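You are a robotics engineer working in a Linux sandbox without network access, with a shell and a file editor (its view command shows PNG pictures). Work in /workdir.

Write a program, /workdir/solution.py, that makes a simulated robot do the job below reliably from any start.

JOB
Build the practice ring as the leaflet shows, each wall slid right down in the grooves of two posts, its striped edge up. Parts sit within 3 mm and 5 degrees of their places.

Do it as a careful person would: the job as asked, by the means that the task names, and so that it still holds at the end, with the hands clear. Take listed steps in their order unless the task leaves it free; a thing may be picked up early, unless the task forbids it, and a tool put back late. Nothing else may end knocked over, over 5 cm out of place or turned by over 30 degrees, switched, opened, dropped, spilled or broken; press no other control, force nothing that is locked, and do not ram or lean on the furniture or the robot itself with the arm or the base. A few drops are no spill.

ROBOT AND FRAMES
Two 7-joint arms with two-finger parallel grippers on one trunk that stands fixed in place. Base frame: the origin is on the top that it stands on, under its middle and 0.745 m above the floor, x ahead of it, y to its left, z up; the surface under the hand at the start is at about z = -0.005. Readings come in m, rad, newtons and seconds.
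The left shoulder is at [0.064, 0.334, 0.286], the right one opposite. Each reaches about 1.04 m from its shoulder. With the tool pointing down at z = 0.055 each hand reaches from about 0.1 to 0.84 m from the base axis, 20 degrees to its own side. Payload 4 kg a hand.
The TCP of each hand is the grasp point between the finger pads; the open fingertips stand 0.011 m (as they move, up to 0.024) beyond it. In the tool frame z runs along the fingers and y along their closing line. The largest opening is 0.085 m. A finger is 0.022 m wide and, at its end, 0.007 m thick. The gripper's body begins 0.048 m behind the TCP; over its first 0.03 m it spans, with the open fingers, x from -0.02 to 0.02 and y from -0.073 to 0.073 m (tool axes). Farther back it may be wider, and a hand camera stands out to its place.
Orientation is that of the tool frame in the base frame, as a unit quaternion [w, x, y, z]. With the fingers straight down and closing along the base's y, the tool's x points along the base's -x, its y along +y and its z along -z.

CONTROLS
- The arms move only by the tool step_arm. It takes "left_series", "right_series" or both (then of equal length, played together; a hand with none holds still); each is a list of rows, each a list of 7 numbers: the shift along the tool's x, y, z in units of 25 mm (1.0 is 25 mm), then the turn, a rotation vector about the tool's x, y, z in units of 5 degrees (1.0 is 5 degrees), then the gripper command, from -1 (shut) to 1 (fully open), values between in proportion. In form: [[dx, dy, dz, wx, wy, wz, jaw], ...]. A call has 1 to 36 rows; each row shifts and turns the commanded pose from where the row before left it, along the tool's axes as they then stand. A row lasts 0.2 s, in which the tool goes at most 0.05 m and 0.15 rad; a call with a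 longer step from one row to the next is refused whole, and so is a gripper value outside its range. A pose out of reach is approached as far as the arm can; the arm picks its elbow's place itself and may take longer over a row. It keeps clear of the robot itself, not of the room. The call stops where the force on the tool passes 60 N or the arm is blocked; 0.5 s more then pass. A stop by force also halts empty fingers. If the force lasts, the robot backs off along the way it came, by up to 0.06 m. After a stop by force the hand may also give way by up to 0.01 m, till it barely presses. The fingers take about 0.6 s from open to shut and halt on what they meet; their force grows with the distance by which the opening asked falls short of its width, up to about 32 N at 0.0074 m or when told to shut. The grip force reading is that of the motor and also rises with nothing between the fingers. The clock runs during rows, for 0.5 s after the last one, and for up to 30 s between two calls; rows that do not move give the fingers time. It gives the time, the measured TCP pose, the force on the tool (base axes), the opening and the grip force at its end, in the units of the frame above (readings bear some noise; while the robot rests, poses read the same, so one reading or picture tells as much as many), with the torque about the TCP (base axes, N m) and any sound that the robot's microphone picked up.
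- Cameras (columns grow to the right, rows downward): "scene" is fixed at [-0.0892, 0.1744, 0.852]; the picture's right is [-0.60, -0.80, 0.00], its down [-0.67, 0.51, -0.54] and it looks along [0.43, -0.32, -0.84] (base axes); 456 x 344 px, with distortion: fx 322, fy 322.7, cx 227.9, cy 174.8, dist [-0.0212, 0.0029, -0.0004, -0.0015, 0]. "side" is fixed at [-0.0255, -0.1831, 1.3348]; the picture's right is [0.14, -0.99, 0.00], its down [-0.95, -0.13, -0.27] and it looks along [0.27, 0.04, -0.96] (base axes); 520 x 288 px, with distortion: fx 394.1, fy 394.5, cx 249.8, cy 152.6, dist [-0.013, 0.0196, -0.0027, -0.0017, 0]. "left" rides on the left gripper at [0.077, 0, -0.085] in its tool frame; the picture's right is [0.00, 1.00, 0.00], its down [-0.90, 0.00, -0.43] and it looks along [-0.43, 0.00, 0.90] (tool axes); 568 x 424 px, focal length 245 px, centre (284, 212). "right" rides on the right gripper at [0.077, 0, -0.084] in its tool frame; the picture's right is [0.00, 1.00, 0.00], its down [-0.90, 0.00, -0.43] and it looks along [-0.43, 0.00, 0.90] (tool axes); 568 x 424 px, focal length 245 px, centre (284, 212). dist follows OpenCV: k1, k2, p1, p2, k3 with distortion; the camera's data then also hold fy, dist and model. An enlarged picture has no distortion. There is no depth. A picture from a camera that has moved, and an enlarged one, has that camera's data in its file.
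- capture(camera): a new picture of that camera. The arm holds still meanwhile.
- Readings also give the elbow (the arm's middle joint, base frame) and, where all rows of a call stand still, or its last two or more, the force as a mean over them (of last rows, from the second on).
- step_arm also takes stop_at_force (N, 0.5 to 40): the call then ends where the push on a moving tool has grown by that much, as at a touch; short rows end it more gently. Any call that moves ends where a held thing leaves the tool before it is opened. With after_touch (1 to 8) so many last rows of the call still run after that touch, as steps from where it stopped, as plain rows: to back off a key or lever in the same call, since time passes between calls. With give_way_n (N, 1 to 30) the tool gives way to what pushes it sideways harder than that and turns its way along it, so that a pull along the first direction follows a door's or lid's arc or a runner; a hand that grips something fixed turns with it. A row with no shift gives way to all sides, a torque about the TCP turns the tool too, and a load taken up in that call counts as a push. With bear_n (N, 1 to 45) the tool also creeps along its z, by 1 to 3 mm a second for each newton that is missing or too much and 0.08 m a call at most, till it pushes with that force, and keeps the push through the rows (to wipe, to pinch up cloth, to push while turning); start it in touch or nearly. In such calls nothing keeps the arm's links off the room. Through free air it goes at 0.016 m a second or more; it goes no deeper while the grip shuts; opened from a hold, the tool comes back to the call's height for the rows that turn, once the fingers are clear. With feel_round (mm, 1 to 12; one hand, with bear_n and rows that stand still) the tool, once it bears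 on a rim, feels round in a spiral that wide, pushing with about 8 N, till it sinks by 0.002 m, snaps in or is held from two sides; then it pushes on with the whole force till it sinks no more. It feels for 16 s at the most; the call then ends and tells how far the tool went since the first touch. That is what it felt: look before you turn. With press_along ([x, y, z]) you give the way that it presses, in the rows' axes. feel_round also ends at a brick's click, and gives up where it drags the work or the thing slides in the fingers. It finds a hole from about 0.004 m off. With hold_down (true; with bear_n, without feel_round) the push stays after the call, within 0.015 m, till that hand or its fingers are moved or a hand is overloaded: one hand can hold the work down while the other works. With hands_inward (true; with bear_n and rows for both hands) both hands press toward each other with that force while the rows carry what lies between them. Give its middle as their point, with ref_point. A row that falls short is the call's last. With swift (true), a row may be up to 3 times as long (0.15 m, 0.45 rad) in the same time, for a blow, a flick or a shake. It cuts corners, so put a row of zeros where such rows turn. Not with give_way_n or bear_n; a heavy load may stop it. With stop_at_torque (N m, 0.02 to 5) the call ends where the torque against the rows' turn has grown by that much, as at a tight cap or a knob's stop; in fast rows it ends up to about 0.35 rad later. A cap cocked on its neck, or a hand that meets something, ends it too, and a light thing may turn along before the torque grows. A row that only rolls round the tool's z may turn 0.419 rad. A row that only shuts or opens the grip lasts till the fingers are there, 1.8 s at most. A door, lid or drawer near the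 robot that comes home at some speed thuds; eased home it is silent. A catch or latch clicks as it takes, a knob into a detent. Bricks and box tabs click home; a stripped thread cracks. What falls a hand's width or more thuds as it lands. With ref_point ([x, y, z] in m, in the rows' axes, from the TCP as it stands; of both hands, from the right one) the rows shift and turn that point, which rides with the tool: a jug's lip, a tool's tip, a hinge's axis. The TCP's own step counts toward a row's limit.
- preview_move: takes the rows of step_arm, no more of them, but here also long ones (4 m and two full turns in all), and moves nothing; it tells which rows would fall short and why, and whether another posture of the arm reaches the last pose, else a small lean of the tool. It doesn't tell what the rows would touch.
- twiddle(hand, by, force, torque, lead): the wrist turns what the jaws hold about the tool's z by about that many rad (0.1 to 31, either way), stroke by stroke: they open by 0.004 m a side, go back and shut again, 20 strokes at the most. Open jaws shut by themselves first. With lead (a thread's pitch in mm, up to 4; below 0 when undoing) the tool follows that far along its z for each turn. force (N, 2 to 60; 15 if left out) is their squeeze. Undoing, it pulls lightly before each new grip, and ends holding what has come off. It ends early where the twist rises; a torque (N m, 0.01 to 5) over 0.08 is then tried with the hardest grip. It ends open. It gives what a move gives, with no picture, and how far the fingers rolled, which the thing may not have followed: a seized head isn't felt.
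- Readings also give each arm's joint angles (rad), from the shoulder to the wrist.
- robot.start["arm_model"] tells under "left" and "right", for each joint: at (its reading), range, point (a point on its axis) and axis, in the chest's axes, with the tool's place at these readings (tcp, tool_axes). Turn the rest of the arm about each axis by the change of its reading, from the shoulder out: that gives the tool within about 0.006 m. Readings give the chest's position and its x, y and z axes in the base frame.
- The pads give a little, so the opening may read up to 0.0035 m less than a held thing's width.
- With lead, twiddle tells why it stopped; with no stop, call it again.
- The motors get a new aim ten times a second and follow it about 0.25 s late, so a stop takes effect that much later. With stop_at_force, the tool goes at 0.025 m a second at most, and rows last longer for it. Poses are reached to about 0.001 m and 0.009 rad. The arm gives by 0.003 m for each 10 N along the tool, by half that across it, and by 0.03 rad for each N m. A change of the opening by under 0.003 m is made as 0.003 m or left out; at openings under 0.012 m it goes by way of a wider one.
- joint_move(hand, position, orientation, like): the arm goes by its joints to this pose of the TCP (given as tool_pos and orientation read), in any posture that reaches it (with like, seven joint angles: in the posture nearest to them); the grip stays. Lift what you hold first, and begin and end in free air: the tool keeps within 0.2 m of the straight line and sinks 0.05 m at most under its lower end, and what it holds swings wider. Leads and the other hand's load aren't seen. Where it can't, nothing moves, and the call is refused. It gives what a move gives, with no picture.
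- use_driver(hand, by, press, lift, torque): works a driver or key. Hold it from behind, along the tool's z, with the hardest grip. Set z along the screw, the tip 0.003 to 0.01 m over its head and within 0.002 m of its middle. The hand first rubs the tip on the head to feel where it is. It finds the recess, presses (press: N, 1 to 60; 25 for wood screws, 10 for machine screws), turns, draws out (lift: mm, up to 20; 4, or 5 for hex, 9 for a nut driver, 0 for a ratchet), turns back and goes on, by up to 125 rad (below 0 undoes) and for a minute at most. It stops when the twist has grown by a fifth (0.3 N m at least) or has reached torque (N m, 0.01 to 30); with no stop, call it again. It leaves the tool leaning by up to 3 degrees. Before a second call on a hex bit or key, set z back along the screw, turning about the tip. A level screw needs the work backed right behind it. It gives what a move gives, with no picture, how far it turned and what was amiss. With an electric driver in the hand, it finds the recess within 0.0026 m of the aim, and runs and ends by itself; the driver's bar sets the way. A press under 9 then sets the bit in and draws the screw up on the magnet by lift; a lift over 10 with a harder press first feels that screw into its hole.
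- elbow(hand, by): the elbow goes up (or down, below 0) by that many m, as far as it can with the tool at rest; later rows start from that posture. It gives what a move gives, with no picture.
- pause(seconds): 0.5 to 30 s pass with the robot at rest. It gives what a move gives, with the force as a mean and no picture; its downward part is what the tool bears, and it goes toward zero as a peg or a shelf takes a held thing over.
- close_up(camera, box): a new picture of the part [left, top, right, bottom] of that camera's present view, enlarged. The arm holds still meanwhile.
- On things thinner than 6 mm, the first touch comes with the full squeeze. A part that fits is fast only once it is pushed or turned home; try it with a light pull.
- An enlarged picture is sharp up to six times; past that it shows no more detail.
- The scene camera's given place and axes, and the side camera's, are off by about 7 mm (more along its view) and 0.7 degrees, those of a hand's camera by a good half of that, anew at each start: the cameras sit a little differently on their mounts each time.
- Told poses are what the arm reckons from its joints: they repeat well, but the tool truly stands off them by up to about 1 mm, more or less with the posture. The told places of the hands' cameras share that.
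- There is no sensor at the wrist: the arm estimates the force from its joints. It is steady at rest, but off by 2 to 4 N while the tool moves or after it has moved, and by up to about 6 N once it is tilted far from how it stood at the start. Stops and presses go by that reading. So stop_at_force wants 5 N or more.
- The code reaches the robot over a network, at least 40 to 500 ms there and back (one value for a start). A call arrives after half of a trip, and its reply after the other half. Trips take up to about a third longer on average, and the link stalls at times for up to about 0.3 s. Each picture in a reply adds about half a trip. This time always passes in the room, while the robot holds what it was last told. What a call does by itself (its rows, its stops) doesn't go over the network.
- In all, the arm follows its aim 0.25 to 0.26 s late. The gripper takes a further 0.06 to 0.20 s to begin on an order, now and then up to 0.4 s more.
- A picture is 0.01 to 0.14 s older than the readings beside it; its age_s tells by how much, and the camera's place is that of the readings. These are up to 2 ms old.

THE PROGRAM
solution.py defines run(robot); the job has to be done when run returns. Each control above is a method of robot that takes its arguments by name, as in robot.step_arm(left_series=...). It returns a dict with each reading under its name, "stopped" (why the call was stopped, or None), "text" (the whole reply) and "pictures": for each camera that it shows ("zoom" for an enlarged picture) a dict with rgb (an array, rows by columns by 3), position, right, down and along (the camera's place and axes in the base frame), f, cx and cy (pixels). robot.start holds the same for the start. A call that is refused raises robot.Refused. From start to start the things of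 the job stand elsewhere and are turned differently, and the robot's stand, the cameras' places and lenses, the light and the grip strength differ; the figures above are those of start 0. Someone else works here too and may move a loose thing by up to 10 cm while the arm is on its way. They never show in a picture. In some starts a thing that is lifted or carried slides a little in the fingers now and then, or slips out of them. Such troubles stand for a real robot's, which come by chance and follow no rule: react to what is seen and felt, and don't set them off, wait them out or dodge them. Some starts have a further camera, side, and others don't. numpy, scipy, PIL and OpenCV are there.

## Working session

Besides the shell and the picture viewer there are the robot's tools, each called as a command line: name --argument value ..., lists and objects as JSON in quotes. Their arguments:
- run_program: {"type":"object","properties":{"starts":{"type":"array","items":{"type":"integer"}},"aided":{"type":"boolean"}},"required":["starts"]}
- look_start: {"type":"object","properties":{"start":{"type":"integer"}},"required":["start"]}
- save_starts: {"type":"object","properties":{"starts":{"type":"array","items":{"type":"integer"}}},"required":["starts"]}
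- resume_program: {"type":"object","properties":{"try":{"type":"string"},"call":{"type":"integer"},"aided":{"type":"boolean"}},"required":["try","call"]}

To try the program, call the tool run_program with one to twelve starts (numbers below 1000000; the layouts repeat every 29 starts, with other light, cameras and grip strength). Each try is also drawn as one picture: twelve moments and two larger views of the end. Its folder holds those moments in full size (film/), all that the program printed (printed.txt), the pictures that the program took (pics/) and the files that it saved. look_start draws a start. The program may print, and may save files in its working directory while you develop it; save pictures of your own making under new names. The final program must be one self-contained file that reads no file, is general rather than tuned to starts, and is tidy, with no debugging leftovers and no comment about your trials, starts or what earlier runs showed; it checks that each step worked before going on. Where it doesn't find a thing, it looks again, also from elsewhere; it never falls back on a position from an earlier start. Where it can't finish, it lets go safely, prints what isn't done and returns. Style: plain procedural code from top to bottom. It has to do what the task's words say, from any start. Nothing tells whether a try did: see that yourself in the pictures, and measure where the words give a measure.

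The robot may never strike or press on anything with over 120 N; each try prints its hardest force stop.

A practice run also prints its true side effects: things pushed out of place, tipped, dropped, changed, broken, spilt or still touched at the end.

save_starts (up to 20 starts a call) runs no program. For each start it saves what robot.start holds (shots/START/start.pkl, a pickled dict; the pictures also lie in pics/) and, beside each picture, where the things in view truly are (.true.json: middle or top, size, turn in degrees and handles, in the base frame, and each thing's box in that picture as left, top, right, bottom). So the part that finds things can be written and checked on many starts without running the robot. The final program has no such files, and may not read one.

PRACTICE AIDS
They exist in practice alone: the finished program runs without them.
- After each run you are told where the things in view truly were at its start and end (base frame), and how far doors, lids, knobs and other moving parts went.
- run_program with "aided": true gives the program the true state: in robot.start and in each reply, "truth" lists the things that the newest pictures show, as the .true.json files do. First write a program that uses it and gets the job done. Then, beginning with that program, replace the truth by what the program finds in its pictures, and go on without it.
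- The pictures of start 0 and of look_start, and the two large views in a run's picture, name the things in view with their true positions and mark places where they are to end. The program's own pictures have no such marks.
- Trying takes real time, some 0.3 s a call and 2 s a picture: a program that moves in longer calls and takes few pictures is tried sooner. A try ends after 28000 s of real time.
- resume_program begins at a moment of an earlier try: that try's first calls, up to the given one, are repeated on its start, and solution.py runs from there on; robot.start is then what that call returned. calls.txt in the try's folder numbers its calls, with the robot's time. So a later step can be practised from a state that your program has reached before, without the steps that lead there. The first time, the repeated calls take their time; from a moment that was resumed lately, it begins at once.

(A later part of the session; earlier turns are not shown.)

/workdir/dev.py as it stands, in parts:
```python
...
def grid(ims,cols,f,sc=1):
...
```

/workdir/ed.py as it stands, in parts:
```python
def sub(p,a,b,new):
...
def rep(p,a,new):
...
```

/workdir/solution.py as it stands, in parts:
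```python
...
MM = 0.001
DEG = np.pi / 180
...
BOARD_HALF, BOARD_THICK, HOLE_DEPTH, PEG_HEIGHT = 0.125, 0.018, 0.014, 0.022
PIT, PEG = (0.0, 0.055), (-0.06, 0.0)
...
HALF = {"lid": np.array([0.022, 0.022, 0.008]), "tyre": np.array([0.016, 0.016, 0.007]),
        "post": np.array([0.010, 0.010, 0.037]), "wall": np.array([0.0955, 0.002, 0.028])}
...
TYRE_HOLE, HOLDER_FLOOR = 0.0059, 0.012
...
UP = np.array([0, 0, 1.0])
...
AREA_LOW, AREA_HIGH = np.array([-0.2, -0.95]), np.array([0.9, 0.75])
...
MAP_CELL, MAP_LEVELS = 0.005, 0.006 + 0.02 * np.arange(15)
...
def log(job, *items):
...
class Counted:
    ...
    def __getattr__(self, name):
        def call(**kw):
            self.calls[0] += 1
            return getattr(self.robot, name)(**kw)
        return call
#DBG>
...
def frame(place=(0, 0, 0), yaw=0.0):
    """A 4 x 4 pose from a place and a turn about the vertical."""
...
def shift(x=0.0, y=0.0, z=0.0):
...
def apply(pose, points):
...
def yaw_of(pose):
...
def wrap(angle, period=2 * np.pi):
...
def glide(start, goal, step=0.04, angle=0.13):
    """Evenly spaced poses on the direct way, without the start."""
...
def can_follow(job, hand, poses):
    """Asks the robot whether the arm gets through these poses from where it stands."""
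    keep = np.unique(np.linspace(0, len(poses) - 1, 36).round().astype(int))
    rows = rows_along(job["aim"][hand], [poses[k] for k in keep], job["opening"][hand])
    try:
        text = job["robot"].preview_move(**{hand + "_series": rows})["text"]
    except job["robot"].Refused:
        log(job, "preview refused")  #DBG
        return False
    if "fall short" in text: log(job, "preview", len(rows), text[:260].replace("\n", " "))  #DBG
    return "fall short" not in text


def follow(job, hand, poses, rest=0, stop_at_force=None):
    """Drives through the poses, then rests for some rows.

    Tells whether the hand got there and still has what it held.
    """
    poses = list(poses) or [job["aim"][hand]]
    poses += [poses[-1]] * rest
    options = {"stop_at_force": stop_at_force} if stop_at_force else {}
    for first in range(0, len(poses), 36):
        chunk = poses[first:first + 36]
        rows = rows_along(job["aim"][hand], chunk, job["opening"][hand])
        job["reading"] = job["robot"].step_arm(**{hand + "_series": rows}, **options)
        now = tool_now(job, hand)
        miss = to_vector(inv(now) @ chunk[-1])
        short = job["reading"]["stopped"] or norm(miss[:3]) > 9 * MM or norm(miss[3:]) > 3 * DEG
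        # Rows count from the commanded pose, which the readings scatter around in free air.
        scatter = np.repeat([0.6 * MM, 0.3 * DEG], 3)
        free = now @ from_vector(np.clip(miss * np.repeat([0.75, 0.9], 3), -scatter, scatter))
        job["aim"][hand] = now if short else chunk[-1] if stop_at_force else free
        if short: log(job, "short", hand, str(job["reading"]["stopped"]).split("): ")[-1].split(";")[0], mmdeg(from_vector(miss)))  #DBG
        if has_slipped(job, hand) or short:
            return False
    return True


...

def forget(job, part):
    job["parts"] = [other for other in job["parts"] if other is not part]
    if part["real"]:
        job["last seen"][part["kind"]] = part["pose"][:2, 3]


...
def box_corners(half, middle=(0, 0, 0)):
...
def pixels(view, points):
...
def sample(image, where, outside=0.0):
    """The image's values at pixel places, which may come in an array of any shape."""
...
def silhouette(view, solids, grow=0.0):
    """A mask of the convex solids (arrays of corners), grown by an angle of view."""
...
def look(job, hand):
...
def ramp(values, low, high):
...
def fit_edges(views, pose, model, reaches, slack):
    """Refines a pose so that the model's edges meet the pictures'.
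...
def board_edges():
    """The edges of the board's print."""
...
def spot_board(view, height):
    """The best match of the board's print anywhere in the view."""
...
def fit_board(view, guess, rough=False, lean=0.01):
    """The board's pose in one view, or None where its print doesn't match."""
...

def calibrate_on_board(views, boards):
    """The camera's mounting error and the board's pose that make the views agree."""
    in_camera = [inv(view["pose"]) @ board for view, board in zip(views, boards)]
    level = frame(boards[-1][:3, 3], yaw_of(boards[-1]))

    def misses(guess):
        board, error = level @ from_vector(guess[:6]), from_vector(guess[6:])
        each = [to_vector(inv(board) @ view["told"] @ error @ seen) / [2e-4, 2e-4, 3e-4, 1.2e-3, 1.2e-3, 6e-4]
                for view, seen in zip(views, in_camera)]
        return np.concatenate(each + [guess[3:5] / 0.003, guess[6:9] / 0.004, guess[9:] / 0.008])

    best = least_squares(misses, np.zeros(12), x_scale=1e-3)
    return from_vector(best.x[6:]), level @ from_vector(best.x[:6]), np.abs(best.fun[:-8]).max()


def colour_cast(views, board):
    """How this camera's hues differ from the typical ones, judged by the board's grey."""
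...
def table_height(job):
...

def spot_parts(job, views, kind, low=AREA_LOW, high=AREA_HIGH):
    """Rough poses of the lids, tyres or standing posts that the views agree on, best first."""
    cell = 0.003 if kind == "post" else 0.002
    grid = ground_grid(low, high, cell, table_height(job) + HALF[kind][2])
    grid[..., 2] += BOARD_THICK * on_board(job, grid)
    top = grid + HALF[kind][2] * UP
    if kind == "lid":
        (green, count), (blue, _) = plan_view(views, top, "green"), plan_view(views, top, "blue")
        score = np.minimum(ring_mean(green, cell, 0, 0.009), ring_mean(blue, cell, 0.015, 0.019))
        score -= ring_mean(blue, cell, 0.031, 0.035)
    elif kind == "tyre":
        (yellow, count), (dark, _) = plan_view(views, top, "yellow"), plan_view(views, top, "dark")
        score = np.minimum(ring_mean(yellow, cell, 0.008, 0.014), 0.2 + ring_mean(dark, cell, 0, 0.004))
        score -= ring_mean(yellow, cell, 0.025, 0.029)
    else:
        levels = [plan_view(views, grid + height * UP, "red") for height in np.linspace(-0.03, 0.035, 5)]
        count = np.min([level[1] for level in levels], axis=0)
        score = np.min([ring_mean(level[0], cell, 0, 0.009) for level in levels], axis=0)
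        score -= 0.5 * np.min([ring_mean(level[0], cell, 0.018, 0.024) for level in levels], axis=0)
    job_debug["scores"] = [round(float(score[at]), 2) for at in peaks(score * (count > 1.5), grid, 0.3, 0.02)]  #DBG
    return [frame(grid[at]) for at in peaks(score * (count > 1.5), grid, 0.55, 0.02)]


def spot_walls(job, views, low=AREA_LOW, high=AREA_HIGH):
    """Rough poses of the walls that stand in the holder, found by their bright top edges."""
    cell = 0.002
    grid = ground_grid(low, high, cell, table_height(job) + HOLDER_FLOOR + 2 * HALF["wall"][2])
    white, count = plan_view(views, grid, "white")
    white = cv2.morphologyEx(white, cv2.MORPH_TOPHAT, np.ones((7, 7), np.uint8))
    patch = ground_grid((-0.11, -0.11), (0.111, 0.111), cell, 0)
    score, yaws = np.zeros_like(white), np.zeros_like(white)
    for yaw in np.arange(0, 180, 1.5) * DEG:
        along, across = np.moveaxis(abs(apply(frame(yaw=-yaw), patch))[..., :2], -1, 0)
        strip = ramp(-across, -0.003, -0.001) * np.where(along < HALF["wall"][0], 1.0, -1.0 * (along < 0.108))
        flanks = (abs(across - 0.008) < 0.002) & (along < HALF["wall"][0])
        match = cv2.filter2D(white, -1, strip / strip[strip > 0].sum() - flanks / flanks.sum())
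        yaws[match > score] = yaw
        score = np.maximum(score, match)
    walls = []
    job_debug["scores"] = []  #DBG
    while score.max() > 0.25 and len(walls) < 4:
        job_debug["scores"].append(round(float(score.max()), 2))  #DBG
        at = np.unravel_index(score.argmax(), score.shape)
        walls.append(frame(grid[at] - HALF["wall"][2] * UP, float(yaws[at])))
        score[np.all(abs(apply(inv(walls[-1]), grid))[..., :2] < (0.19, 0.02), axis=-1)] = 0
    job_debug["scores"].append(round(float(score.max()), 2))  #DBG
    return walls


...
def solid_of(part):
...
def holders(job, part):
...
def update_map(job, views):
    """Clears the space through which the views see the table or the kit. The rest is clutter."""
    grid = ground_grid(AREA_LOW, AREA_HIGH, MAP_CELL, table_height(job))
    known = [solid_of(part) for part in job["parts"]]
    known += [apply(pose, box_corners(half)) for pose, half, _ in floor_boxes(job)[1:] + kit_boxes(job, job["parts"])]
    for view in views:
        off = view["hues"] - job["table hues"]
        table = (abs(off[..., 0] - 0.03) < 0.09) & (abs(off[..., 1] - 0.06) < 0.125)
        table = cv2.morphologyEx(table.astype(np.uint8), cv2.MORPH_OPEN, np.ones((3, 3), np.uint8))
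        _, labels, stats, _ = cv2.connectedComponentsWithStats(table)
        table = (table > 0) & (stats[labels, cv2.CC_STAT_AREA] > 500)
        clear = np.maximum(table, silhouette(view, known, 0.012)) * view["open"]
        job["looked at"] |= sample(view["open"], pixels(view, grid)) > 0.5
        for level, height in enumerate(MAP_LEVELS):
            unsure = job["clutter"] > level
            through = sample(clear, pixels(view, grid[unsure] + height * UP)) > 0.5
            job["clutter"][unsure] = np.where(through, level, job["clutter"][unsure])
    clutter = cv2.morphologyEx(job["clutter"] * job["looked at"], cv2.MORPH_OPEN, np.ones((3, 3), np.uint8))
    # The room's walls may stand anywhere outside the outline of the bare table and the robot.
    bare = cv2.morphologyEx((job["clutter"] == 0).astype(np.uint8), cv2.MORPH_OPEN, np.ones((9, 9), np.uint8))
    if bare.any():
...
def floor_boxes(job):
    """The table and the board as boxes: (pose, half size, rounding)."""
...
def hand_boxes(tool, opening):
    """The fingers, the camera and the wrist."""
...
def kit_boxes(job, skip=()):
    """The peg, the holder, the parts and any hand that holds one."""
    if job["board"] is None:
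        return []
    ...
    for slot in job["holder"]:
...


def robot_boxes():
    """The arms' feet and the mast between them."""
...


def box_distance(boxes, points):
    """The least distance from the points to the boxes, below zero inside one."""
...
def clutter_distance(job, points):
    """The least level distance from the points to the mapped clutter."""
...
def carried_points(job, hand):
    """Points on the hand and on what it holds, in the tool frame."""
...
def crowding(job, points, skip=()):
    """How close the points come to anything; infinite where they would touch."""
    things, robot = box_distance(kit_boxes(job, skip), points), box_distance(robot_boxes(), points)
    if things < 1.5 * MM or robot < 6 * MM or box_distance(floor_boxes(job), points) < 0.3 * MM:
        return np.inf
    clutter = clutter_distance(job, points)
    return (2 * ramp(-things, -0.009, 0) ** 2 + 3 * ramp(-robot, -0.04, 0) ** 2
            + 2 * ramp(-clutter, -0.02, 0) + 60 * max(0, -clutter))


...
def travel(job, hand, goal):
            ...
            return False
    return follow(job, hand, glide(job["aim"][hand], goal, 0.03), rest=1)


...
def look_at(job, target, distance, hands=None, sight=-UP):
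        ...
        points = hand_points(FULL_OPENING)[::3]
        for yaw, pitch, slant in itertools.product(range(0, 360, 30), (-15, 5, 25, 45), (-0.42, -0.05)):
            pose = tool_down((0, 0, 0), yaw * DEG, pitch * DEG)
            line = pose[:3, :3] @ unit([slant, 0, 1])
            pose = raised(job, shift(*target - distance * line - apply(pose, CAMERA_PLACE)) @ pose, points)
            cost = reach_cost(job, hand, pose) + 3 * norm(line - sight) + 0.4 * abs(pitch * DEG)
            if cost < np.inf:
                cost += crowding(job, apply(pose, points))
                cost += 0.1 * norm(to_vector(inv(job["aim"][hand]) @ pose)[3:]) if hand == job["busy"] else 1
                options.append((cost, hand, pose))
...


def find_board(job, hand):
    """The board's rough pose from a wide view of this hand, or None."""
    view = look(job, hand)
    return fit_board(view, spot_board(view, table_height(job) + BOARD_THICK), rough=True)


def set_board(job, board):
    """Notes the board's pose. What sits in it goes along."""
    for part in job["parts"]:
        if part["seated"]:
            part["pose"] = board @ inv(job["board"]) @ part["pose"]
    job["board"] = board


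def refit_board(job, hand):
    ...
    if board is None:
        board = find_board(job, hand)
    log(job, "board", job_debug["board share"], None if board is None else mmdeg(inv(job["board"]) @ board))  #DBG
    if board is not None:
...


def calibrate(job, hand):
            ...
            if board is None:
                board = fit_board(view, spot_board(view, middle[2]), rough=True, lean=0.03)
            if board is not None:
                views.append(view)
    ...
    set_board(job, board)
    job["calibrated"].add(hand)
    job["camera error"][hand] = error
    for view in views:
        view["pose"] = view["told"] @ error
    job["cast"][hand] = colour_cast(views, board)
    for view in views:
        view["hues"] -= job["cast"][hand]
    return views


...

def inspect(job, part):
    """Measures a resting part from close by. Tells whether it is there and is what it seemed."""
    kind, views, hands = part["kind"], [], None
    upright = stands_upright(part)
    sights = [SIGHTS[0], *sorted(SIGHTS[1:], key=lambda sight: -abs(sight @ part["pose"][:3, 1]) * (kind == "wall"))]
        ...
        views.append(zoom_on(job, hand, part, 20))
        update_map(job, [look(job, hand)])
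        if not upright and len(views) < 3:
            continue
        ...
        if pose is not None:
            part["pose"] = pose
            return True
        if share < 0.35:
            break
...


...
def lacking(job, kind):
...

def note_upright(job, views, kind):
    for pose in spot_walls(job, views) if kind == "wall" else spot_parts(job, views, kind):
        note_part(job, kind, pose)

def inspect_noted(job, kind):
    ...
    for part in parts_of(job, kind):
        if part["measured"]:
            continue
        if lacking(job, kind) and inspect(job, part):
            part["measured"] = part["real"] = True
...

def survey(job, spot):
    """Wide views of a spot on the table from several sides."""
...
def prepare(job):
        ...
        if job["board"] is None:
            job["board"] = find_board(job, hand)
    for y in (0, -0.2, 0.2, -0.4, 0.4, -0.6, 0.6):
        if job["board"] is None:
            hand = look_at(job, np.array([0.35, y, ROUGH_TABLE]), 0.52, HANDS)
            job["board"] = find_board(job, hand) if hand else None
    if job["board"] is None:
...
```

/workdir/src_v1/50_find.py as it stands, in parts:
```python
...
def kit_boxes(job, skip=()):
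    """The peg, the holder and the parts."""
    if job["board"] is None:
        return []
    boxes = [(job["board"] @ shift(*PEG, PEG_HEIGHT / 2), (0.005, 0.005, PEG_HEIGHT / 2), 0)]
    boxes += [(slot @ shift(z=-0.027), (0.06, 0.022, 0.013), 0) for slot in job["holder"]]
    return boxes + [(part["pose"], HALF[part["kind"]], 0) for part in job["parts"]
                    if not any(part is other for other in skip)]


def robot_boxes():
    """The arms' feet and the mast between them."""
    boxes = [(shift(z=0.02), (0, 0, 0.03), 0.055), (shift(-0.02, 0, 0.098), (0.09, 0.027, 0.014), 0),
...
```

```bash
cd /workdir && cat ed.py rs.py build.sh && cat > e1.py <<'E'
from ed import *
# map: only measured parts clear it, and only close to themselves
rep('50','''    known = [solid_of(part) for part in job["parts"]]
    known += [apply(pose, box_corners(half)) for pose, half, _ in floor_boxes(job)[1:] + kit_boxes(job, job["parts"])]
''','''    boxes = floor_boxes(job)[1:] + kit_boxes(job, [part for part in job["parts"] if not part["measured"]])
    known, near = [apply(pose, box_corners(half)) for pose, half, _ in boxes], np.zeros_like(job["clutter"])
    for corners in known:
        cv2.fillConvexPoly(near, cv2.convexHull(((corners[:, :2] - AREA_LOW) / MAP_CELL)[:, ::-1].astype(np.int32)), 1)
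    near = cv2.dilate(near, np.ones((13, 13), np.uint8))
''')
rep('50','''        clear = np.maximum(table, silhouette(view, known, 0.012)) * view["open"]
''','''        clear = np.dstack([table, silhouette(view, known, 0.012)]) * view["open"][..., None]
''')
rep('50','''            through = sample(clear, pixels(view, grid[unsure] + height * UP)) > 0.5
            job["clutter"][unsure] = np.where(through, level, job["clutter"][unsure])
''','''            to_table, to_kit = sample(clear, pixels(view, grid[unsure] + height * UP)).T
            job["clutter"][unsure] = np.where(to_table + to_kit * near[unsure] > 0.5, level, job["clutter"][unsure])
''')
sub('50','''    """The peg, the holder, the parts and any hand that holds one."""''','''def robot_boxes''','''    """The peg, the holder and the parts."""
    if job["board"] is None:
        return []
    boxes = [(job["board"] @ shift(*PEG, PEG_HEIGHT / 2), (0.005, 0.005, PEG_HEIGHT / 2), 0)]
    for slot in job["holder"]:
        boxes.append((slot @ shift(z=-0.034), (0.06, 0.021, 0.006), 0))
        boxes += [(slot @ shift(x, 0, -0.021), (0.009, 0.011, 0.007), 0) for x in (-0.045, 0.045)]
    return boxes + [(part["pose"], HALF[part["kind"]], 0) for part in without(job["parts"], skip)]


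''')
rep('20','''    job["parts"] = [other for other in job["parts"] if other is not part]
''','''    job["parts"] = without(job["parts"], [part])
''')
rep('20','''def forget(job, part):''','''def without(parts, skip):
    return [part for part in parts if not any(part is other for other in skip)]


def forget(job, part):''')
rep('60','''    things, robot = box_distance(kit_boxes(job, skip), points), box_distance(robot_boxes(), points)
''','''    hands = [box for part in without(job["parts"], skip) for hand in holders(job, part)
             for box in hand_boxes(job["aim"][hand], part["width"])]
    things, robot = box_distance(kit_boxes(job, skip) + hands, points), box_distance(robot_boxes(), points)
''')
rep('60','''    clutter = clutter_distance(job, points)
    return (2 * ramp(-things, -0.009, 0) ** 2 + 3 * ramp(-robot, -0.04, 0) ** 2
            + 2 * ramp(-clutter, -0.02, 0) + 60 * max(0, -clutter))
''','''    depth = -clutter_distance(job, points)
    return (2 * ramp(-things, -0.009, 0) ** 2 + 3 * ramp(-robot, -0.04, 0) ** 2
            + 100 * max(0, depth + 0.02) + (max(0, depth) / 0.01) ** 2)
''')
rep('60','''    return follow(job, hand, glide(job["aim"][hand], goal, 0.03), rest=1)
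''','''    above = job["aim"][hand]
    tight = clutter_distance(job, apply(goal, carried_points(job, hand))) < 0.015
    if follow(job, hand, glide(above, goal, 0.03), rest=1, stop_at_force=9 * tight):
        return True
    follow(job, hand, glide(job["aim"][hand], above, 0.03))
    return False
''')
rep('20','''    options = {"stop_at_force": stop_at_force} if''','''    options = {"stop_at_force": float(stop_at_force)} if''')
rep('20','''    except job["robot"].Refused:
        log(job, "refused", hand, pose[:3, 3], joints)  #DBG
        return False
''','''    except job["robot"].Refused:
        import sys; log(job, "refused", hand, pose[:3, 3], joints, str(sys.exc_info()[1]))  #DBG
        direct = glide(job["aim"][hand], pose, 0.03)
        return can_follow(job, hand, direct) and follow(job, hand, direct)
''')
rep('05','''            self.calls[0] += 1
            return getattr(self.robot, name)(**kw)
''','''            reply = getattr(self.robot, name)(**kw)
            self.calls[0] += 1
            return reply
''')
# looking from further off where the near places are not known to be free
rep('70','''        for yaw, pitch, slant in itertools.product(range(0, 360, 30), (-15, 5, 25, 45), (-0.42, -0.05)):
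''','''        for yaw, pitch, slant, further in itertools.product(range(0, 360, 30), (-15, 5, 25, 45), (-0.42, -0.05), (0, 0.1, 0.2)):
''')
rep('70','''shift(*target - distance * line''','''shift(*target - (distance + further) * line''')
rep('70','''+ 0.4 * abs(pitch * DEG)
            if cost < np.inf:
                cost += crowding(job, apply(pose, points))
''','''+ 0.4 * abs(pitch * DEG) + 10 * further
            if cost < 7:
                cost += 2 * crowding(job, apply(pose, points))
''')
rep('70','''    """The board's rough pose from a wide view of this hand, or None."""
    view = look(job, hand)
    return fit_board(view, spot_board(view, table_height(job) + BOARD_THICK), rough=True)
''','''    """The board's pose from a search of the whole view, or None."""
    guess = spot_board(view, table_height(job) + BOARD_THICK)
    if job["board"] is not None:
        # The print looks much alike after a quarter turn, so the nearest one counts.
        turned = yaw_of(inv(job["board"]) @ guess)
        guess = guess @ frame(yaw=wrap(turned, np.pi / 2) - turned)
    return fit_board(view, guess, rough=True, lean=lean)
''')
rep('70','def find_board(job, hand):','def find_board(job, view, lean=0.01):')
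rep('70','''        board = find_board(job, hand)
    log''','''        board = find_board(job, view)
    log''')
rep('70','''                board = fit_board(view, spot_board(view, middle[2]), rough=True, lean=0.03)
''','''                board = find_board(job, view, lean=0.03)
''')
rep('70','''    set_board(job, board)
    job["calibrated"].add(hand)
    job["camera error"][hand] = error
    for view in views:
        view["pose"] = view["told"] @ error
    job["cast"][hand] = colour_cast(views, board)
''','''    job["calibrated"].add(hand)
    job["camera error"][hand] = error
    for view in views:
        view["pose"] = view["told"] @ error
    set_board(job, best_quarter_turn(views, board))
    job["cast"][hand] = colour_cast(views, job["board"])
''')
rep('40','''def calibrate_on_board''','''def best_quarter_turn(views, board):
    """The board's pose, turned by quarters so that the most of its print matches."""
    edges = board_edges()
    return max((board @ frame(yaw=k * np.pi / 2) for k in range(4)),
               key=lambda pose: fit_edges(views, pose, lambda *_: edges, [1.5 * MM], np.full(6, MM))[1])


def calibrate_on_board''')
rep('90','''            job["board"] = find_board(job, hand)
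''','''            job["board"] = find_board(job, look(job, hand))
''')
rep('90','find_board(job, hand) if hand','find_board(job, look(job, hand)) if hand')
rep('70','''    kind, views, hands = part["kind"], [], None
''','''    kind, views, wide, hands = part["kind"], [], [], None
''')
rep('70','''        update_map(job, [look(job, hand)])
''','''        wide.append(look(job, hand))
        update_map(job, wide[-1:])
''')
rep('70','''            part["pose"] = pose
            return True
''','''            part.update(pose=pose, measured=True, real=True)
            if kind == "wall":
                note_slot(job, pose)
            update_map(job, wide)
            return True
''')
rep('70','''def inspect(job, part):''','''def note_slot(job, pose):
    """Takes the pose of a wall that stands in the holder as that of one of its four slots."""
    others = [slot for slot in job["holder"] if norm((slot - pose)[:2, 3]) > 0.02]
    lifted = pose[2, 3] - HALF["wall"][2] - table_height(job)
    if len(others) < 4 and pose[2, 2] > 0.995 and abs(lifted - HOLDER_FLOOR) < 4 * MM:
        job["holder"] = others + [pose]


def inspect(job, part):''')
sub('70','''        if part["measured"]:
            continue
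        if lacking''','''def survey''','''        if not (part["measured"] or lacking(job, kind) and inspect(job, part)):
            forget(job, part)


''')
rep('70','''def note_upright(job, views, kind):
    for pose in spot_walls(job, views) if kind == "wall" else spot_parts(job, views, kind):''','''def note_upright(job, views, kind, low, high):
    for pose in spot_walls(job, views, low, high) if kind == "wall" else spot_parts(job, views, kind, low, high):''')
rep('70','note_upright(job, views, kind)\n','note_upright(job, views, kind, spot - 0.3, spot + 0.3)\n')
rep('90','note_upright(job, views, kind)\n','note_upright(job, views, kind, AREA_LOW, AREA_HIGH)\n')
rep('50','kind, low=AREA_LOW, high=AREA_HIGH)','kind, low, high)')
rep('50','views, low=AREA_LOW, high=AREA_HIGH)','views, low, high)')
E
python3 e1.py && ./build.sh && python3 -m pyflakes solution.py 2>&1 | head; python3 -c "import solution"
```

```text
def sub(p,a,b,new):
    p=__import__('glob').glob('/workdir/src/%s*'%p)[0]
    t=open(p).read();i=t.index(a);j=t.index(b,i) if b else len(t);open(p,'w').write(t[:i]+new+t[j:])
def rep(p,a,new):
    p=__import__('glob').glob('/workdir/src/%s*'%p)[0]
    t=open(p).read();assert a in t,(p,a);open(p,'w').write(t.replace(a,new))
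# rs.py run : short summary of each start's log
import sys,glob,re
for d in sorted(glob.glob(f'runs/{int(sys.argv[1]):03d}_start*'),key=lambda d:int(d.split('start')[1])):
    L=open(d+'/log.txt').read().splitlines();pr=open(d+'/printed.txt').read().strip()[-70:]
    print('==',d.split('start')[1],pr,'| plans',sum('PLAN' in l for l in L),'calls',L[-1].split()[0]);n=0
    for l in L:
        w=l.split();show=re.search(r'refused|PLAN pass|LOST|NO PLAN|no way|preview|PLAN \w+ None|blocked|held None|DROP',l)
        m=re.search(r'\[(.*?)\]',l);v=[float(x) for x in m.group(1).replace(',','').split()] if m and w[2] in('held','misfit') else None
        if w[2]=='short' and 'changed by as much' not in l and 'left the tool' not in l: show=True
        if w[2]=='sight' and float(w[4])<0.55: show=True
        if w[2]=='board' and 'None' in l: show=True
        if w[2]=='held' and v and max(map(abs,v))>1: show=True
        if w[2]=='misfit' and (float(w[5])<0.5 or max(map(abs,v[:3]))>1.3 or max(map(abs,v[3:]))>3): show=True
        if show:
            n+=1
            if n<=int(sys.argv[2] if len(sys.argv)>2 else 8): print('  ',w[0],' '.join(w[2:])[:170])
#!/bin/bash
# build.sh [final]: joins src/ into solution.py
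cd /workdir
python3 - "$@" <<'P'
import glob,sys,re
parts=[open(f).read().strip('\n') for f in sorted(glob.glob('src/*.py'))]
t='\n\n\n'.join(parts)+'\n'
if 'final' in sys.argv:
    t=re.sub(r'#DBG<.*?#DBG>\n','',t,flags=re.S)
    t=''.join(l for l in t.splitlines(True) if '#DBG' not in l)
    t=re.sub(r'\n{4,}','\n\n\n',t)
open('lib.py' if 'lib' in sys.argv else 'solution.py','w').write(t)
P
python3.13: No module named pyflakes
```

run_program --starts '[8,13,14,15,16,17,19,20,21,22,23,24]'

```text
start 8: the program ran to its end; ended at 854 s after 514 calls; force stops 0; side effects: none; picture: runs/016_start8/film.png
truly, at the start (base frame, m): practice ring board middle [0.517, -0.448, 0.019], turned -153.0 degrees; corner post middle [0.215, -0.35, 0.036], turned -153.0 degrees; ring wall middle [0.551, -0.678, 0.039], turned 48.0 degrees; corner post middle [0.284, -0.385, 0.036], turned -87.0 degrees; ring wall middle [0.578, -0.702, 0.039], turned 48.0 degrees; corner post middle [0.42, -0.279, 0.036], turned -143.0 degrees; ring wall middle [0.605, -0.726, 0.039], turned 48.0 degrees; corner post middle [0.368, -0.274, 0.036], turned -157.0 degrees; ring wall middle [0.631, -0.751, 0.039], turned 48.0 degrees; pit lid middle [0.451, -0.208, 0.007], turned 97.0 degrees; small yellow tyre middle [0.316, -0.25, 0.006], turned -170.0 degrees; steel thumb nut middle [0.339, -0.068, 0.006], turned 121.0 degrees; leaflet middle [0.429, 0.157, 0.132], turned -59.0 degrees; steel thumb nut middle [0.368, -0.115, 0.006], turned 121.0 degrees; white gear middle [0.297, -0.123, 0.007], turned -59.0 degrees; top plate middle [0.255, 0.051, 0.013], turned -59.0 degrees
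truly, at the end (base frame, m): practice ring board middle [0.517, -0.448, 0.019], turned -153.0 degrees; corner post middle [0.474, -0.583, 0.04], turned 27.0 degrees; ring wall middle [0.428, -0.494, 0.045], turned 117.0 degrees; corner post middle [0.561, -0.314, 0.04], turned -153.0 degrees; ring wall middle [0.472, -0.359, 0.045], turned -153.0 degrees; corner post middle [0.383, -0.405, 0.04], turned -64.0 degrees; ring wall middle [0.607, -0.403, 0.045], turned 117.0 degrees; corner post middle [0.652, -0.492, 0.04], turned 117.0 degrees; ring wall middle [0.563, -0.538, 0.045], turned 27.0 degrees; pit lid middle [0.543, -0.497, 0.011], turned 27.0 degrees; small yellow tyre middle [0.571, -0.421, 0.024], turned 42.0 degrees
The ring is built.

start 13: the program ran to its end; ended at 990 s after 611 calls; force stops 0; side effects: none; picture: runs/016_start13/film.png
truly, at the start (base frame, m): practice ring board middle [0.335, -0.132, 0.018], turned -106.0 degrees; corner post middle [0.162, 0.05, 0.035], turned -127.0 degrees; ring wall middle [0.281, -0.348, 0.038], turned 17.0 degrees; corner post middle [0.372, 0.2, 0.035], turned -146.0 degrees; ring wall middle [0.291, -0.382, 0.038], turned 17.0 degrees; corner post middle [0.197, 0.009, 0.035], turned -94.0 degrees; ring wall middle [0.302, -0.416, 0.038], turned 17.0 degrees; corner post middle [0.293, 0.154, 0.035], turned -58.0 degrees; ring wall middle [0.313, -0.451, 0.038], turned 17.0 degrees; pit lid middle [0.407, 0.099, 0.006], turned -157.0 degrees; small yellow tyre middle [0.495, 0.109, 0.005], turned 163.0 degrees; leaflet middle [0.591, -0.197, 0.131], turned -103.0 degrees; wall holder middle [0.297, -0.399, 0.011], turned -73.0 degrees; steel thumb nut middle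 [0.456, 0.214, 0.005], turned 78.0 degrees
truly, at the end (base frame, m): practice ring board middle [0.335, -0.132, 0.018], turned -106.0 degrees; corner post middle [0.162, 0.05, 0.035], turned -127.0 degrees; ring wall middle [0.281, -0.348, 0.038], turned 17.0 degrees; corner post middle [0.372, 0.2, 0.035], turned -146.0 degrees; ring wall middle [0.291, -0.382, 0.038], turned 17.0 degrees; corner post middle [0.197, 0.009, 0.035], turned -94.0 degrees; ring wall middle [0.302, -0.416, 0.038], turned 17.0 degrees; corner post middle [0.293, 0.154, 0.035], turned -58.0 degrees; ring wall middle [0.313, -0.451, 0.038], turned 17.0 degrees; pit lid middle [0.407, 0.099, 0.006], turned -157.0 degrees; small yellow tyre middle [0.495, 0.109, 0.005], turned 163.0 degrees; leaflet middle [0.591, -0.197, 0.131], turned -103.0 degrees
Not in place: the lid, the tyre, post 1, post 2, post 3, post 4, wall 1, wall 2, wall 3, wall 4

start 14: the program ran to its end; ended at 925 s after 519 calls; force stops 0; side effects: none; picture: runs/016_start14/film.png
truly, at the start (base frame, m): practice ring board middle [0.243, -0.007, 0.013], turned 83.0 degrees; corner post middle [0.247, 0.199, 0.03], turned 14.0 degrees; ring wall middle [0.296, -0.209, 0.033], turned 15.0 degrees; corner post middle [0.32, 0.175, 0.03], turned 144.0 degrees; ring wall middle [0.306, -0.244, 0.033], turned 15.0 degrees; corner post middle [0.195, 0.203, 0.03], turned -70.0 degrees; ring wall middle [0.315, -0.279, 0.033], turned 15.0 degrees; corner post middle [0.403, 0.223, 0.03], turned 39.0 degrees; ring wall middle [0.324, -0.314, 0.033], turned 15.0 degrees; pit lid middle [0.443, 0.141, 0.001], turned 143.0 degrees; small yellow tyre middle [0.51, 0.256, 0.0], turned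 -1.0 degrees; leaflet middle [0.592, -0.034, 0.126], turned -92.0 degrees; wall holder middle [0.31, -0.261, 0.006], turned -75.0 degrees; steel thumb nut middle [0.395, 0.35, 0.0], turned 87.0 degrees; white gear middle [0.331, 0.383, 0.001], turned -93.0 degrees; steel thumb nut middle [0.397, 0.405, 0.0], turned 87.0 degrees
truly, at the end (base frame, m): practice ring board middle [0.243, -0.007, 0.013], turned 83.0 degrees; corner post middle [0.157, 0.105, 0.034], turned -97.0 degrees; ring wall middle [0.342, -0.021, 0.039], turned 83.0 degrees; corner post middle [0.355, 0.079, 0.034], turned 172.0 degrees; ring wall middle [0.256, 0.092, 0.039], turned 172.0 degrees; corner post middle [0.329, -0.12, 0.034], turned 83.0 degrees; ring wall middle [0.23, -0.107, 0.039], turned -7.0 degrees; corner post middle [0.131, -0.094, 0.034], turned -7.0 degrees; ring wall middle [0.144, 0.006, 0.039], turned 83.0 degrees; pit lid middle [0.188, 0.0, 0.005], turned -7.0 degrees; small yellow tyre middle [0.235, -0.067, 0.018], turned 82.0 degrees
The ring is built.

start 15: the program ran to its end; ended at 5612 s after 2931 calls; force stops 0; side effects: none; picture: runs/016_start15/film.png
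truly, at the start (base frame, m): practice ring board middle [0.322, 0.021, 0.01], turned -92.0 degrees; corner post middle [0.139, 0.192, 0.027], turned 135.0 degrees; ring wall middle [0.29, -0.192, 0.03], turned 29.0 degrees; corner post middle [0.076, 0.184, 0.027], turned 5.0 degrees; ring wall middle [0.307, -0.224, 0.03], turned 29.0 degrees; corner post middle [0.148, 0.129, 0.027], turned 155.0 degrees; ring wall middle [0.325, -0.256, 0.03], turned 29.0 degrees; corner post middle [0.204, 0.259, 0.027], turned 44.0 degrees; ring wall middle [0.342, -0.287, 0.03], turned 29.0 degrees; pit lid middle [0.425, 0.208, -0.002], turned 161.0 degrees; small yellow tyre middle [0.29, 0.204, -0.003], turned 32.0 degrees; leaflet middle [0.574, 0.019, 0.123], turned -94.0 degrees; wall holder middle [0.316, -0.24, 0.003], turned -61.0 degrees
truly, at the end (base frame, m): practice ring board middle [0.322, 0.021, 0.01], turned -92.0 degrees; corner post middle [0.224, 0.124, 0.031], turned -92.0 degrees; ring wall middle [0.222, 0.024, 0.036], turned -92.0 degrees; corner post middle [0.219, -0.076, 0.031], turned -2.0 degrees; ring wall middle [0.324, 0.12, 0.036], turned -2.0 degrees; corner post middle [0.419, -0.082, 0.031], turned 90.0 degrees; ring wall middle [0.324, -0.258, 0.03], turned 27.0 degrees; corner post middle [0.425, 0.118, 0.031], turned 178.0 degrees; ring wall middle [0.319, -0.079, 0.036], turned 178.0 degrees; pit lid middle [0.376, 0.019, 0.002], turned 88.0 degrees; small yellow tyre middle [0.324, 0.081, 0.015], turned -59.0 degrees
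Not in place: wall 3

start 16: the program ran to its end; ended at 1095 s after 570 calls; force stops 0; side effects: none; picture: runs/016_start16/film.png
truly, at the start (base frame, m): practice ring board middle [0.362, -0.033, 0.017], turned -86.0 degrees; corner post middle [0.17, 0.069, 0.034], turned -9.0 degrees; ring wall middle [0.396, -0.219, 0.037], turned -7.0 degrees; corner post middle [0.088, 0.035, 0.034], turned 138.0 degrees; ring wall middle [0.392, -0.254, 0.037], turned -7.0 degrees; corner post middle [0.395, 0.136, 0.034], turned -168.0 degrees; ring wall middle [0.387, -0.29, 0.037], turned -7.0 degrees; corner post middle [0.236, 0.168, 0.034], turned 131.0 degrees; ring wall middle [0.383, -0.326, 0.037], turned -7.0 degrees; pit lid middle [0.301, 0.186, 0.005], turned -80.0 degrees; small yellow tyre middle [0.364, 0.212, 0.004], turned 135.0 degrees; leaflet middle [0.621, -0.047, 0.13], turned -84.0 degrees; wall holder middle [0.389, -0.272, 0.01], turned -97.0 degrees
truly, at the end (base frame, m): practice ring board middle [0.363, -0.033, 0.017], turned -86.0 degrees; corner post middle [0.271, -0.141, 0.038], turned 4.0 degrees; ring wall middle [0.356, 0.067, 0.043], turned -176.0 degrees; corner post middle [0.471, -0.125, 0.038], turned 95.0 degrees; ring wall middle [0.463, -0.025, 0.043], turned 94.0 degrees; corner post middle [0.455, 0.074, 0.038], turned -176.0 degrees; ring wall middle [0.264, -0.041, 0.043], turned 94.0 degrees; corner post middle [0.256, 0.059, 0.038], turned -86.0 degrees; ring wall middle [0.371, -0.133, 0.043], turned 4.0 degrees; pit lid middle [0.418, -0.028, 0.009], turned -176.0 degrees; small yellow tyre middle [0.359, 0.027, 0.022], turned 139.0 degrees
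The ring is built.

start 17: the program ran to its end; ended at 857 s after 520 calls; force stops 0; side effects: none; picture: runs/016_start17/film.png
truly, at the start (base frame, m): practice ring board middle [0.353, -0.007, 0.017], turned -99.0 degrees; corner post middle [0.298, 0.204, 0.034], turned 14.0 degrees; ring wall middle [0.205, -0.195, 0.037], turned 15.0 degrees; corner post middle [0.255, 0.278, 0.034], turned 139.0 degrees; ring wall middle [0.214, -0.23, 0.037], turned 15.0 degrees; corner post middle [0.382, 0.159, 0.034], turned -173.0 degrees; ring wall middle [0.224, -0.264, 0.037], turned 15.0 degrees; corner post middle [0.335, 0.29, 0.034], turned 166.0 degrees; ring wall middle [0.233, -0.299, 0.037], turned 15.0 degrees; pit lid middle [0.453, 0.161, 0.005], turned -91.0 degrees; small yellow tyre middle [0.245, 0.222, 0.004], turned -25.0 degrees; leaflet middle [0.611, -0.037, 0.13], turned -101.0 degrees; wall holder middle [0.219, -0.247, 0.01], turned -75.0 degrees
truly, at the end (base frame, m): practice ring board middle [0.353, -0.007, 0.017], turned -99.0 degrees; corner post middle [0.468, 0.076, 0.038], turned 171.0 degrees; ring wall middle [0.369, 0.091, 0.043], turned -9.0 degrees; corner post middle [0.239, -0.09, 0.038], turned -9.0 degrees; ring wall middle [0.453, -0.022, 0.043], turned 81.0 degrees; corner post middle [0.437, -0.121, 0.038], turned 81.0 degrees; ring wall middle [0.338, -0.106, 0.043], turned 171.0 degrees; corner post middle [0.27, 0.107, 0.038], turned -99.0 degrees; ring wall middle [0.255, 0.008, 0.043], turned -99.0 degrees; pit lid middle [0.408, -0.015, 0.009], turned 171.0 degrees; small yellow tyre middle [0.363, 0.053, 0.022], turned -33.0 degrees
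The ring is built.

start 19: the program ran to its end; ended at 784 s after 477 calls; force stops 0; side effects: none; picture: runs/016_start19/film.png
truly, at the start (base frame, m): practice ring board middle [0.311, 0.025, 0.015], turned 4.0 degrees; corner post middle [0.24, 0.196, 0.032], turned 110.0 degrees; ring wall middle [0.299, -0.203, 0.035], turned 21.0 degrees; corner post middle [0.133, 0.201, 0.032], turned 21.0 degrees; ring wall middle [0.312, -0.237, 0.035], turned 21.0 degrees; corner post middle [0.277, 0.222, 0.032], turned -123.0 degrees; ring wall middle [0.325, -0.27, 0.035], turned 21.0 degrees; corner post middle [0.217, 0.294, 0.032], turned 4.0 degrees; ring wall middle [0.338, -0.304, 0.035], turned 21.0 degrees; pit lid middle [0.354, 0.241, 0.003], turned 99.0 degrees; small yellow tyre middle [0.327, 0.311, 0.002], turned -86.0 degrees; leaflet middle [0.591, 0.087, 0.128], turned -80.0 degrees; wall holder middle [0.318, -0.254, 0.008], turned -69.0 degrees
truly, at the end (base frame, m): practice ring board middle [0.311, 0.025, 0.015], turned 4.0 degrees; corner post middle [0.217, -0.081, 0.036], turned 4.0 degrees; ring wall middle [0.305, 0.126, 0.041], turned -176.0 degrees; corner post middle [0.204, 0.119, 0.036], turned -86.0 degrees; ring wall middle [0.41, 0.032, 0.041], turned -87.0 degrees; corner post middle [0.416, -0.068, 0.036], turned 94.0 degrees; ring wall middle [0.21, 0.02, 0.041], turned 94.0 degrees; corner post middle [0.404, 0.132, 0.036], turned -176.0 degrees; ring wall middle [0.316, -0.074, 0.041], turned 4.0 degrees; pit lid middle [0.307, 0.08, 0.007], turned 94.0 degrees; small yellow tyre middle [0.25, 0.021, 0.02], turned -142.0 degrees
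The ring is built.

start 20: the program ran to its end; ended at 426 s after 328 calls; force stops 0; side effects: none; picture: runs/016_start20/film.png
truly, at the start (base frame, m): practice ring board middle [0.241, -0.085, 0.017], turned 173.0 degrees; corner post middle [0.172, 0.159, 0.034], turned -64.0 degrees; ring wall middle [0.227, -0.276, 0.037], turned 2.0 degrees; corner post middle [0.236, 0.133, 0.034], turned -68.0 degrees; ring wall middle [0.228, -0.312, 0.037], turned 2.0 degrees; corner post middle [0.361, 0.097, 0.034], turned -150.0 degrees; ring wall middle [0.229, -0.348, 0.037], turned 2.0 degrees; corner post middle [0.432, 0.201, 0.034], turned 121.0 degrees; ring wall middle [0.23, -0.384, 0.037], turned 2.0 degrees; pit lid middle [0.444, 0.12, 0.005], turned -112.0 degrees; small yellow tyre middle [0.115, 0.137, 0.004], turned -97.0 degrees; leaflet middle [0.488, -0.2, 0.129], turned -97.0 degrees; wall holder middle [0.229, -0.33, 0.01], turned -88.0 degrees
truly, at the end (base frame, m): practice ring board middle [0.241, -0.085, 0.017], turned 173.0 degrees; corner post middle [0.172, 0.159, 0.034], turned -64.0 degrees; ring wall middle [0.227, -0.276, 0.037], turned 2.0 degrees; corner post middle [0.236, 0.133, 0.034], turned -68.0 degrees; ring wall middle [0.228, -0.312, 0.037], turned 2.0 degrees; corner post middle [0.361, 0.097, 0.034], turned -150.0 degrees; ring wall middle [0.229, -0.348, 0.037], turned 2.0 degrees; corner post middle [0.432, 0.201, 0.034], turned 121.0 degrees; ring wall middle [0.23, -0.384, 0.037], turned 2.0 degrees; pit lid middle [0.444, 0.12, 0.005], turned -112.0 degrees; small yellow tyre middle [0.115, 0.137, 0.004], turned -97.0 degrees; leaflet middle [0.488, -0.2, 0.129], turned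 -97.0 degrees
Not in place: the lid, the tyre, post 1, post 2, post 3, post 4, wall 1, wall 2, wall 3, wall 4

start 21: the program ran to its end; ended at 2265 s after 1146 calls; force stops 0; side effects: none; picture: runs/016_start21/film.png
truly, at the start (base frame, m): practice ring board middle [0.304, 0.085, 0.012], turned -81.0 degrees; corner post middle [0.102, 0.053, 0.029], turned -47.0 degrees; ring wall middle [0.311, -0.118, 0.032], turned 9.0 degrees; corner post middle [-0.016, 0.237, 0.029], turned -179.0 degrees; ring wall middle [0.317, -0.153, 0.032], turned 9.0 degrees; corner post middle [0.101, 0.175, 0.029], turned 32.0 degrees; ring wall middle [0.323, -0.189, 0.032], turned 9.0 degrees; corner post middle [0.112, 0.238, 0.029], turned 64.0 degrees; ring wall middle [0.328, -0.224, 0.032], turned 9.0 degrees; pit lid middle [0.231, 0.3, 0.0], turned -84.0 degrees; small yellow tyre middle [0.305, 0.369, -0.001], turned -83.0 degrees; leaflet middle [0.544, 0.16, 0.125], turned -75.0 degrees; wall holder middle [0.32, -0.171, 0.005], turned -81.0 degrees
truly, at the end (base frame, m): practice ring board middle [0.304, 0.085, 0.012], turned -81.0 degrees; corner post middle [0.418, 0.001, 0.033], turned 100.0 degrees; ring wall middle [0.403, 0.099, 0.038], turned -81.0 degrees; corner post middle [0.22, -0.03, 0.033], turned 9.0 degrees; ring wall middle [0.319, -0.015, 0.038], turned 9.0 degrees; corner post middle [0.388, 0.198, 0.033], turned -171.0 degrees; ring wall middle [0.205, 0.068, 0.038], turned 99.0 degrees; corner post middle [0.19, 0.168, 0.033], turned -81.0 degrees; ring wall middle [0.289, 0.184, 0.038], turned -171.0 degrees; pit lid middle [0.359, 0.093, 0.004], turned 98.0 degrees; small yellow tyre middle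 [0.295, 0.143, 0.017], turned 16.0 degrees
The ring is built.

start 22: the program ran to its end; ended at 873 s after 530 calls; force stops 0; side effects: none; picture: runs/016_start22/film.png
truly, at the start (base frame, m): practice ring board middle [0.246, -0.044, 0.017], turned -11.0 degrees; corner post middle [0.1, 0.189, 0.034], turned 91.0 degrees; ring wall middle [0.254, -0.244, 0.037], turned -7.0 degrees; corner post middle [0.286, 0.205, 0.034], turned -76.0 degrees; ring wall middle [0.25, -0.279, 0.037], turned -7.0 degrees; corner post middle [0.3, 0.157, 0.034], turned 150.0 degrees; ring wall middle [0.245, -0.315, 0.037], turned -7.0 degrees; corner post middle [0.423, 0.222, 0.034], turned -67.0 degrees; ring wall middle [0.241, -0.351, 0.037], turned -7.0 degrees; pit lid middle [0.411, 0.139, 0.005], turned -90.0 degrees; small yellow tyre middle [0.194, 0.204, 0.004], turned -87.0 degrees; leaflet middle [0.53, -0.062, 0.129], turned -98.0 degrees; wall holder middle [0.247, -0.297, 0.01], turned -97.0 degrees
truly, at the end (base frame, m): practice ring board middle [0.246, -0.044, 0.017], turned -11.0 degrees; corner post middle [0.167, 0.073, 0.038], turned -101.0 degrees; ring wall middle [0.266, 0.053, 0.043], turned -11.0 degrees; corner post middle [0.364, 0.035, 0.038], turned 169.0 degrees; ring wall middle [0.345, -0.064, 0.043], turned 79.0 degrees; corner post middle [0.325, -0.162, 0.038], turned 79.0 degrees; ring wall middle [0.227, -0.142, 0.043], turned 169.0 degrees; corner post middle [0.129, -0.123, 0.038], turned -11.0 degrees; ring wall middle [0.148, -0.025, 0.043], turned 79.0 degrees; pit lid middle [0.257, 0.01, 0.009], turned 169.0 degrees; small yellow tyre middle [0.188, -0.032, 0.022], turned 52.0 degrees
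The ring is built.

start 23: the program ran to its end; ended at 953 s after 493 calls; force stops 0; side effects: none; picture: runs/016_start23/film.png
truly, at the start (base frame, m): practice ring board middle [0.367, 0.034, 0.017], turned -100.0 degrees; corner post middle [0.177, 0.096, 0.034], turned -74.0 degrees; ring wall middle [0.243, -0.172, 0.037], turned 8.0 degrees; corner post middle [0.191, 0.196, 0.034], turned -79.0 degrees; ring wall middle [0.248, -0.207, 0.037], turned 8.0 degrees; corner post middle [0.359, 0.236, 0.034], turned 26.0 degrees; ring wall middle [0.253, -0.243, 0.037], turned 8.0 degrees; corner post middle [0.239, 0.287, 0.034], turned 170.0 degrees; ring wall middle [0.257, -0.279, 0.037], turned 8.0 degrees; pit lid middle [0.442, 0.222, 0.005], turned 10.0 degrees; small yellow tyre middle [0.53, 0.251, 0.004], turned 9.0 degrees; leaflet middle [0.629, -0.021, 0.129], turned -98.0 degrees; wall holder middle [0.25, -0.225, 0.01], turned -82.0 degrees; steel thumb nut middle [0.48, 0.373, 0.004], turned 81.0 degrees; white gear middle [0.42, 0.413, 0.005], turned -99.0 degrees; steel thumb nut middle [0.488, 0.428, 0.004], turned 81.0 degrees
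truly, at the end (base frame, m): practice ring board middle [0.367, 0.034, 0.017], turned -100.0 degrees; corner post middle [0.484, 0.116, 0.038], turned 170.0 degrees; ring wall middle [0.269, 0.052, 0.043], turned -100.0 degrees; corner post middle [0.448, -0.081, 0.038], turned 80.0 degrees; ring wall middle [0.35, -0.064, 0.043], turned 170.0 degrees; corner post middle [0.286, 0.15, 0.038], turned -100.0 degrees; ring wall middle [0.385, 0.132, 0.043], turned -10.0 degrees; corner post middle [0.251, -0.047, 0.038], turned -10.0 degrees; ring wall middle [0.466, 0.018, 0.043], turned -100.0 degrees; pit lid middle [0.421, 0.025, 0.009], turned -100.0 degrees; small yellow tyre middle [0.378, 0.093, 0.022], turned -90.0 degrees
The ring is built.

start 24: the program ran to its end; ended at 1570 s after 936 calls; force stops 0; side effects: none; picture: runs/016_start24/film.png
truly, at the start (base frame, m): practice ring board middle [0.239, 0.101, 0.014], turned -177.0 degrees; corner post middle [0.219, 0.361, 0.031], turned -25.0 degrees; ring wall middle [0.367, -0.109, 0.034], turned -27.0 degrees; corner post middle [0.286, 0.398, 0.031], turned 113.0 degrees; ring wall middle [0.351, -0.141, 0.034], turned -27.0 degrees; corner post middle [0.263, 0.343, 0.031], turned 165.0 degrees; ring wall middle [0.335, -0.173, 0.034], turned -27.0 degrees; corner post middle [0.247, 0.274, 0.031], turned -154.0 degrees; ring wall middle [0.319, -0.206, 0.034], turned -27.0 degrees; pit lid middle [0.379, 0.308, 0.002], turned -58.0 degrees; small yellow tyre middle [0.426, 0.216, 0.001], turned -114.0 degrees; leaflet middle [0.609, 0.09, 0.127], turned -92.0 degrees; wall holder middle [0.343, -0.157, 0.007], turned -117.0 degrees; steel thumb nut middle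 [0.4, 0.446, 0.001], turned 88.0 degrees; white gear middle [0.336, 0.477, 0.002], turned -92.0 degrees; steel thumb nut middle [0.402, 0.501, 0.001], turned 88.0 degrees
truly, at the end (base frame, m): practice ring board middle [0.239, 0.101, 0.014], turned -177.0 degrees; corner post middle [0.144, -0.005, 0.035], turned 3.0 degrees; ring wall middle [0.367, -0.109, 0.034], turned -27.0 degrees; corner post middle [0.344, 0.007, 0.035], turned 93.0 degrees; ring wall middle [0.351, -0.141, 0.034], turned -27.0 degrees; corner post middle [0.048, 0.269, 0.004], turned 98.0 degrees; ring wall middle [0.335, -0.173, 0.034], turned -27.0 degrees; corner post middle [0.333, 0.206, 0.035], turned -177.0 degrees; ring wall middle [0.319, -0.206, 0.034], turned -27.0 degrees; pit lid middle [0.242, 0.046, 0.006], turned -177.0 degrees; small yellow tyre middle [0.298, 0.104, 0.019], turned 69.0 degrees
Not in place: post 2, wall 1, wall 2, wall 3, wall 4
```

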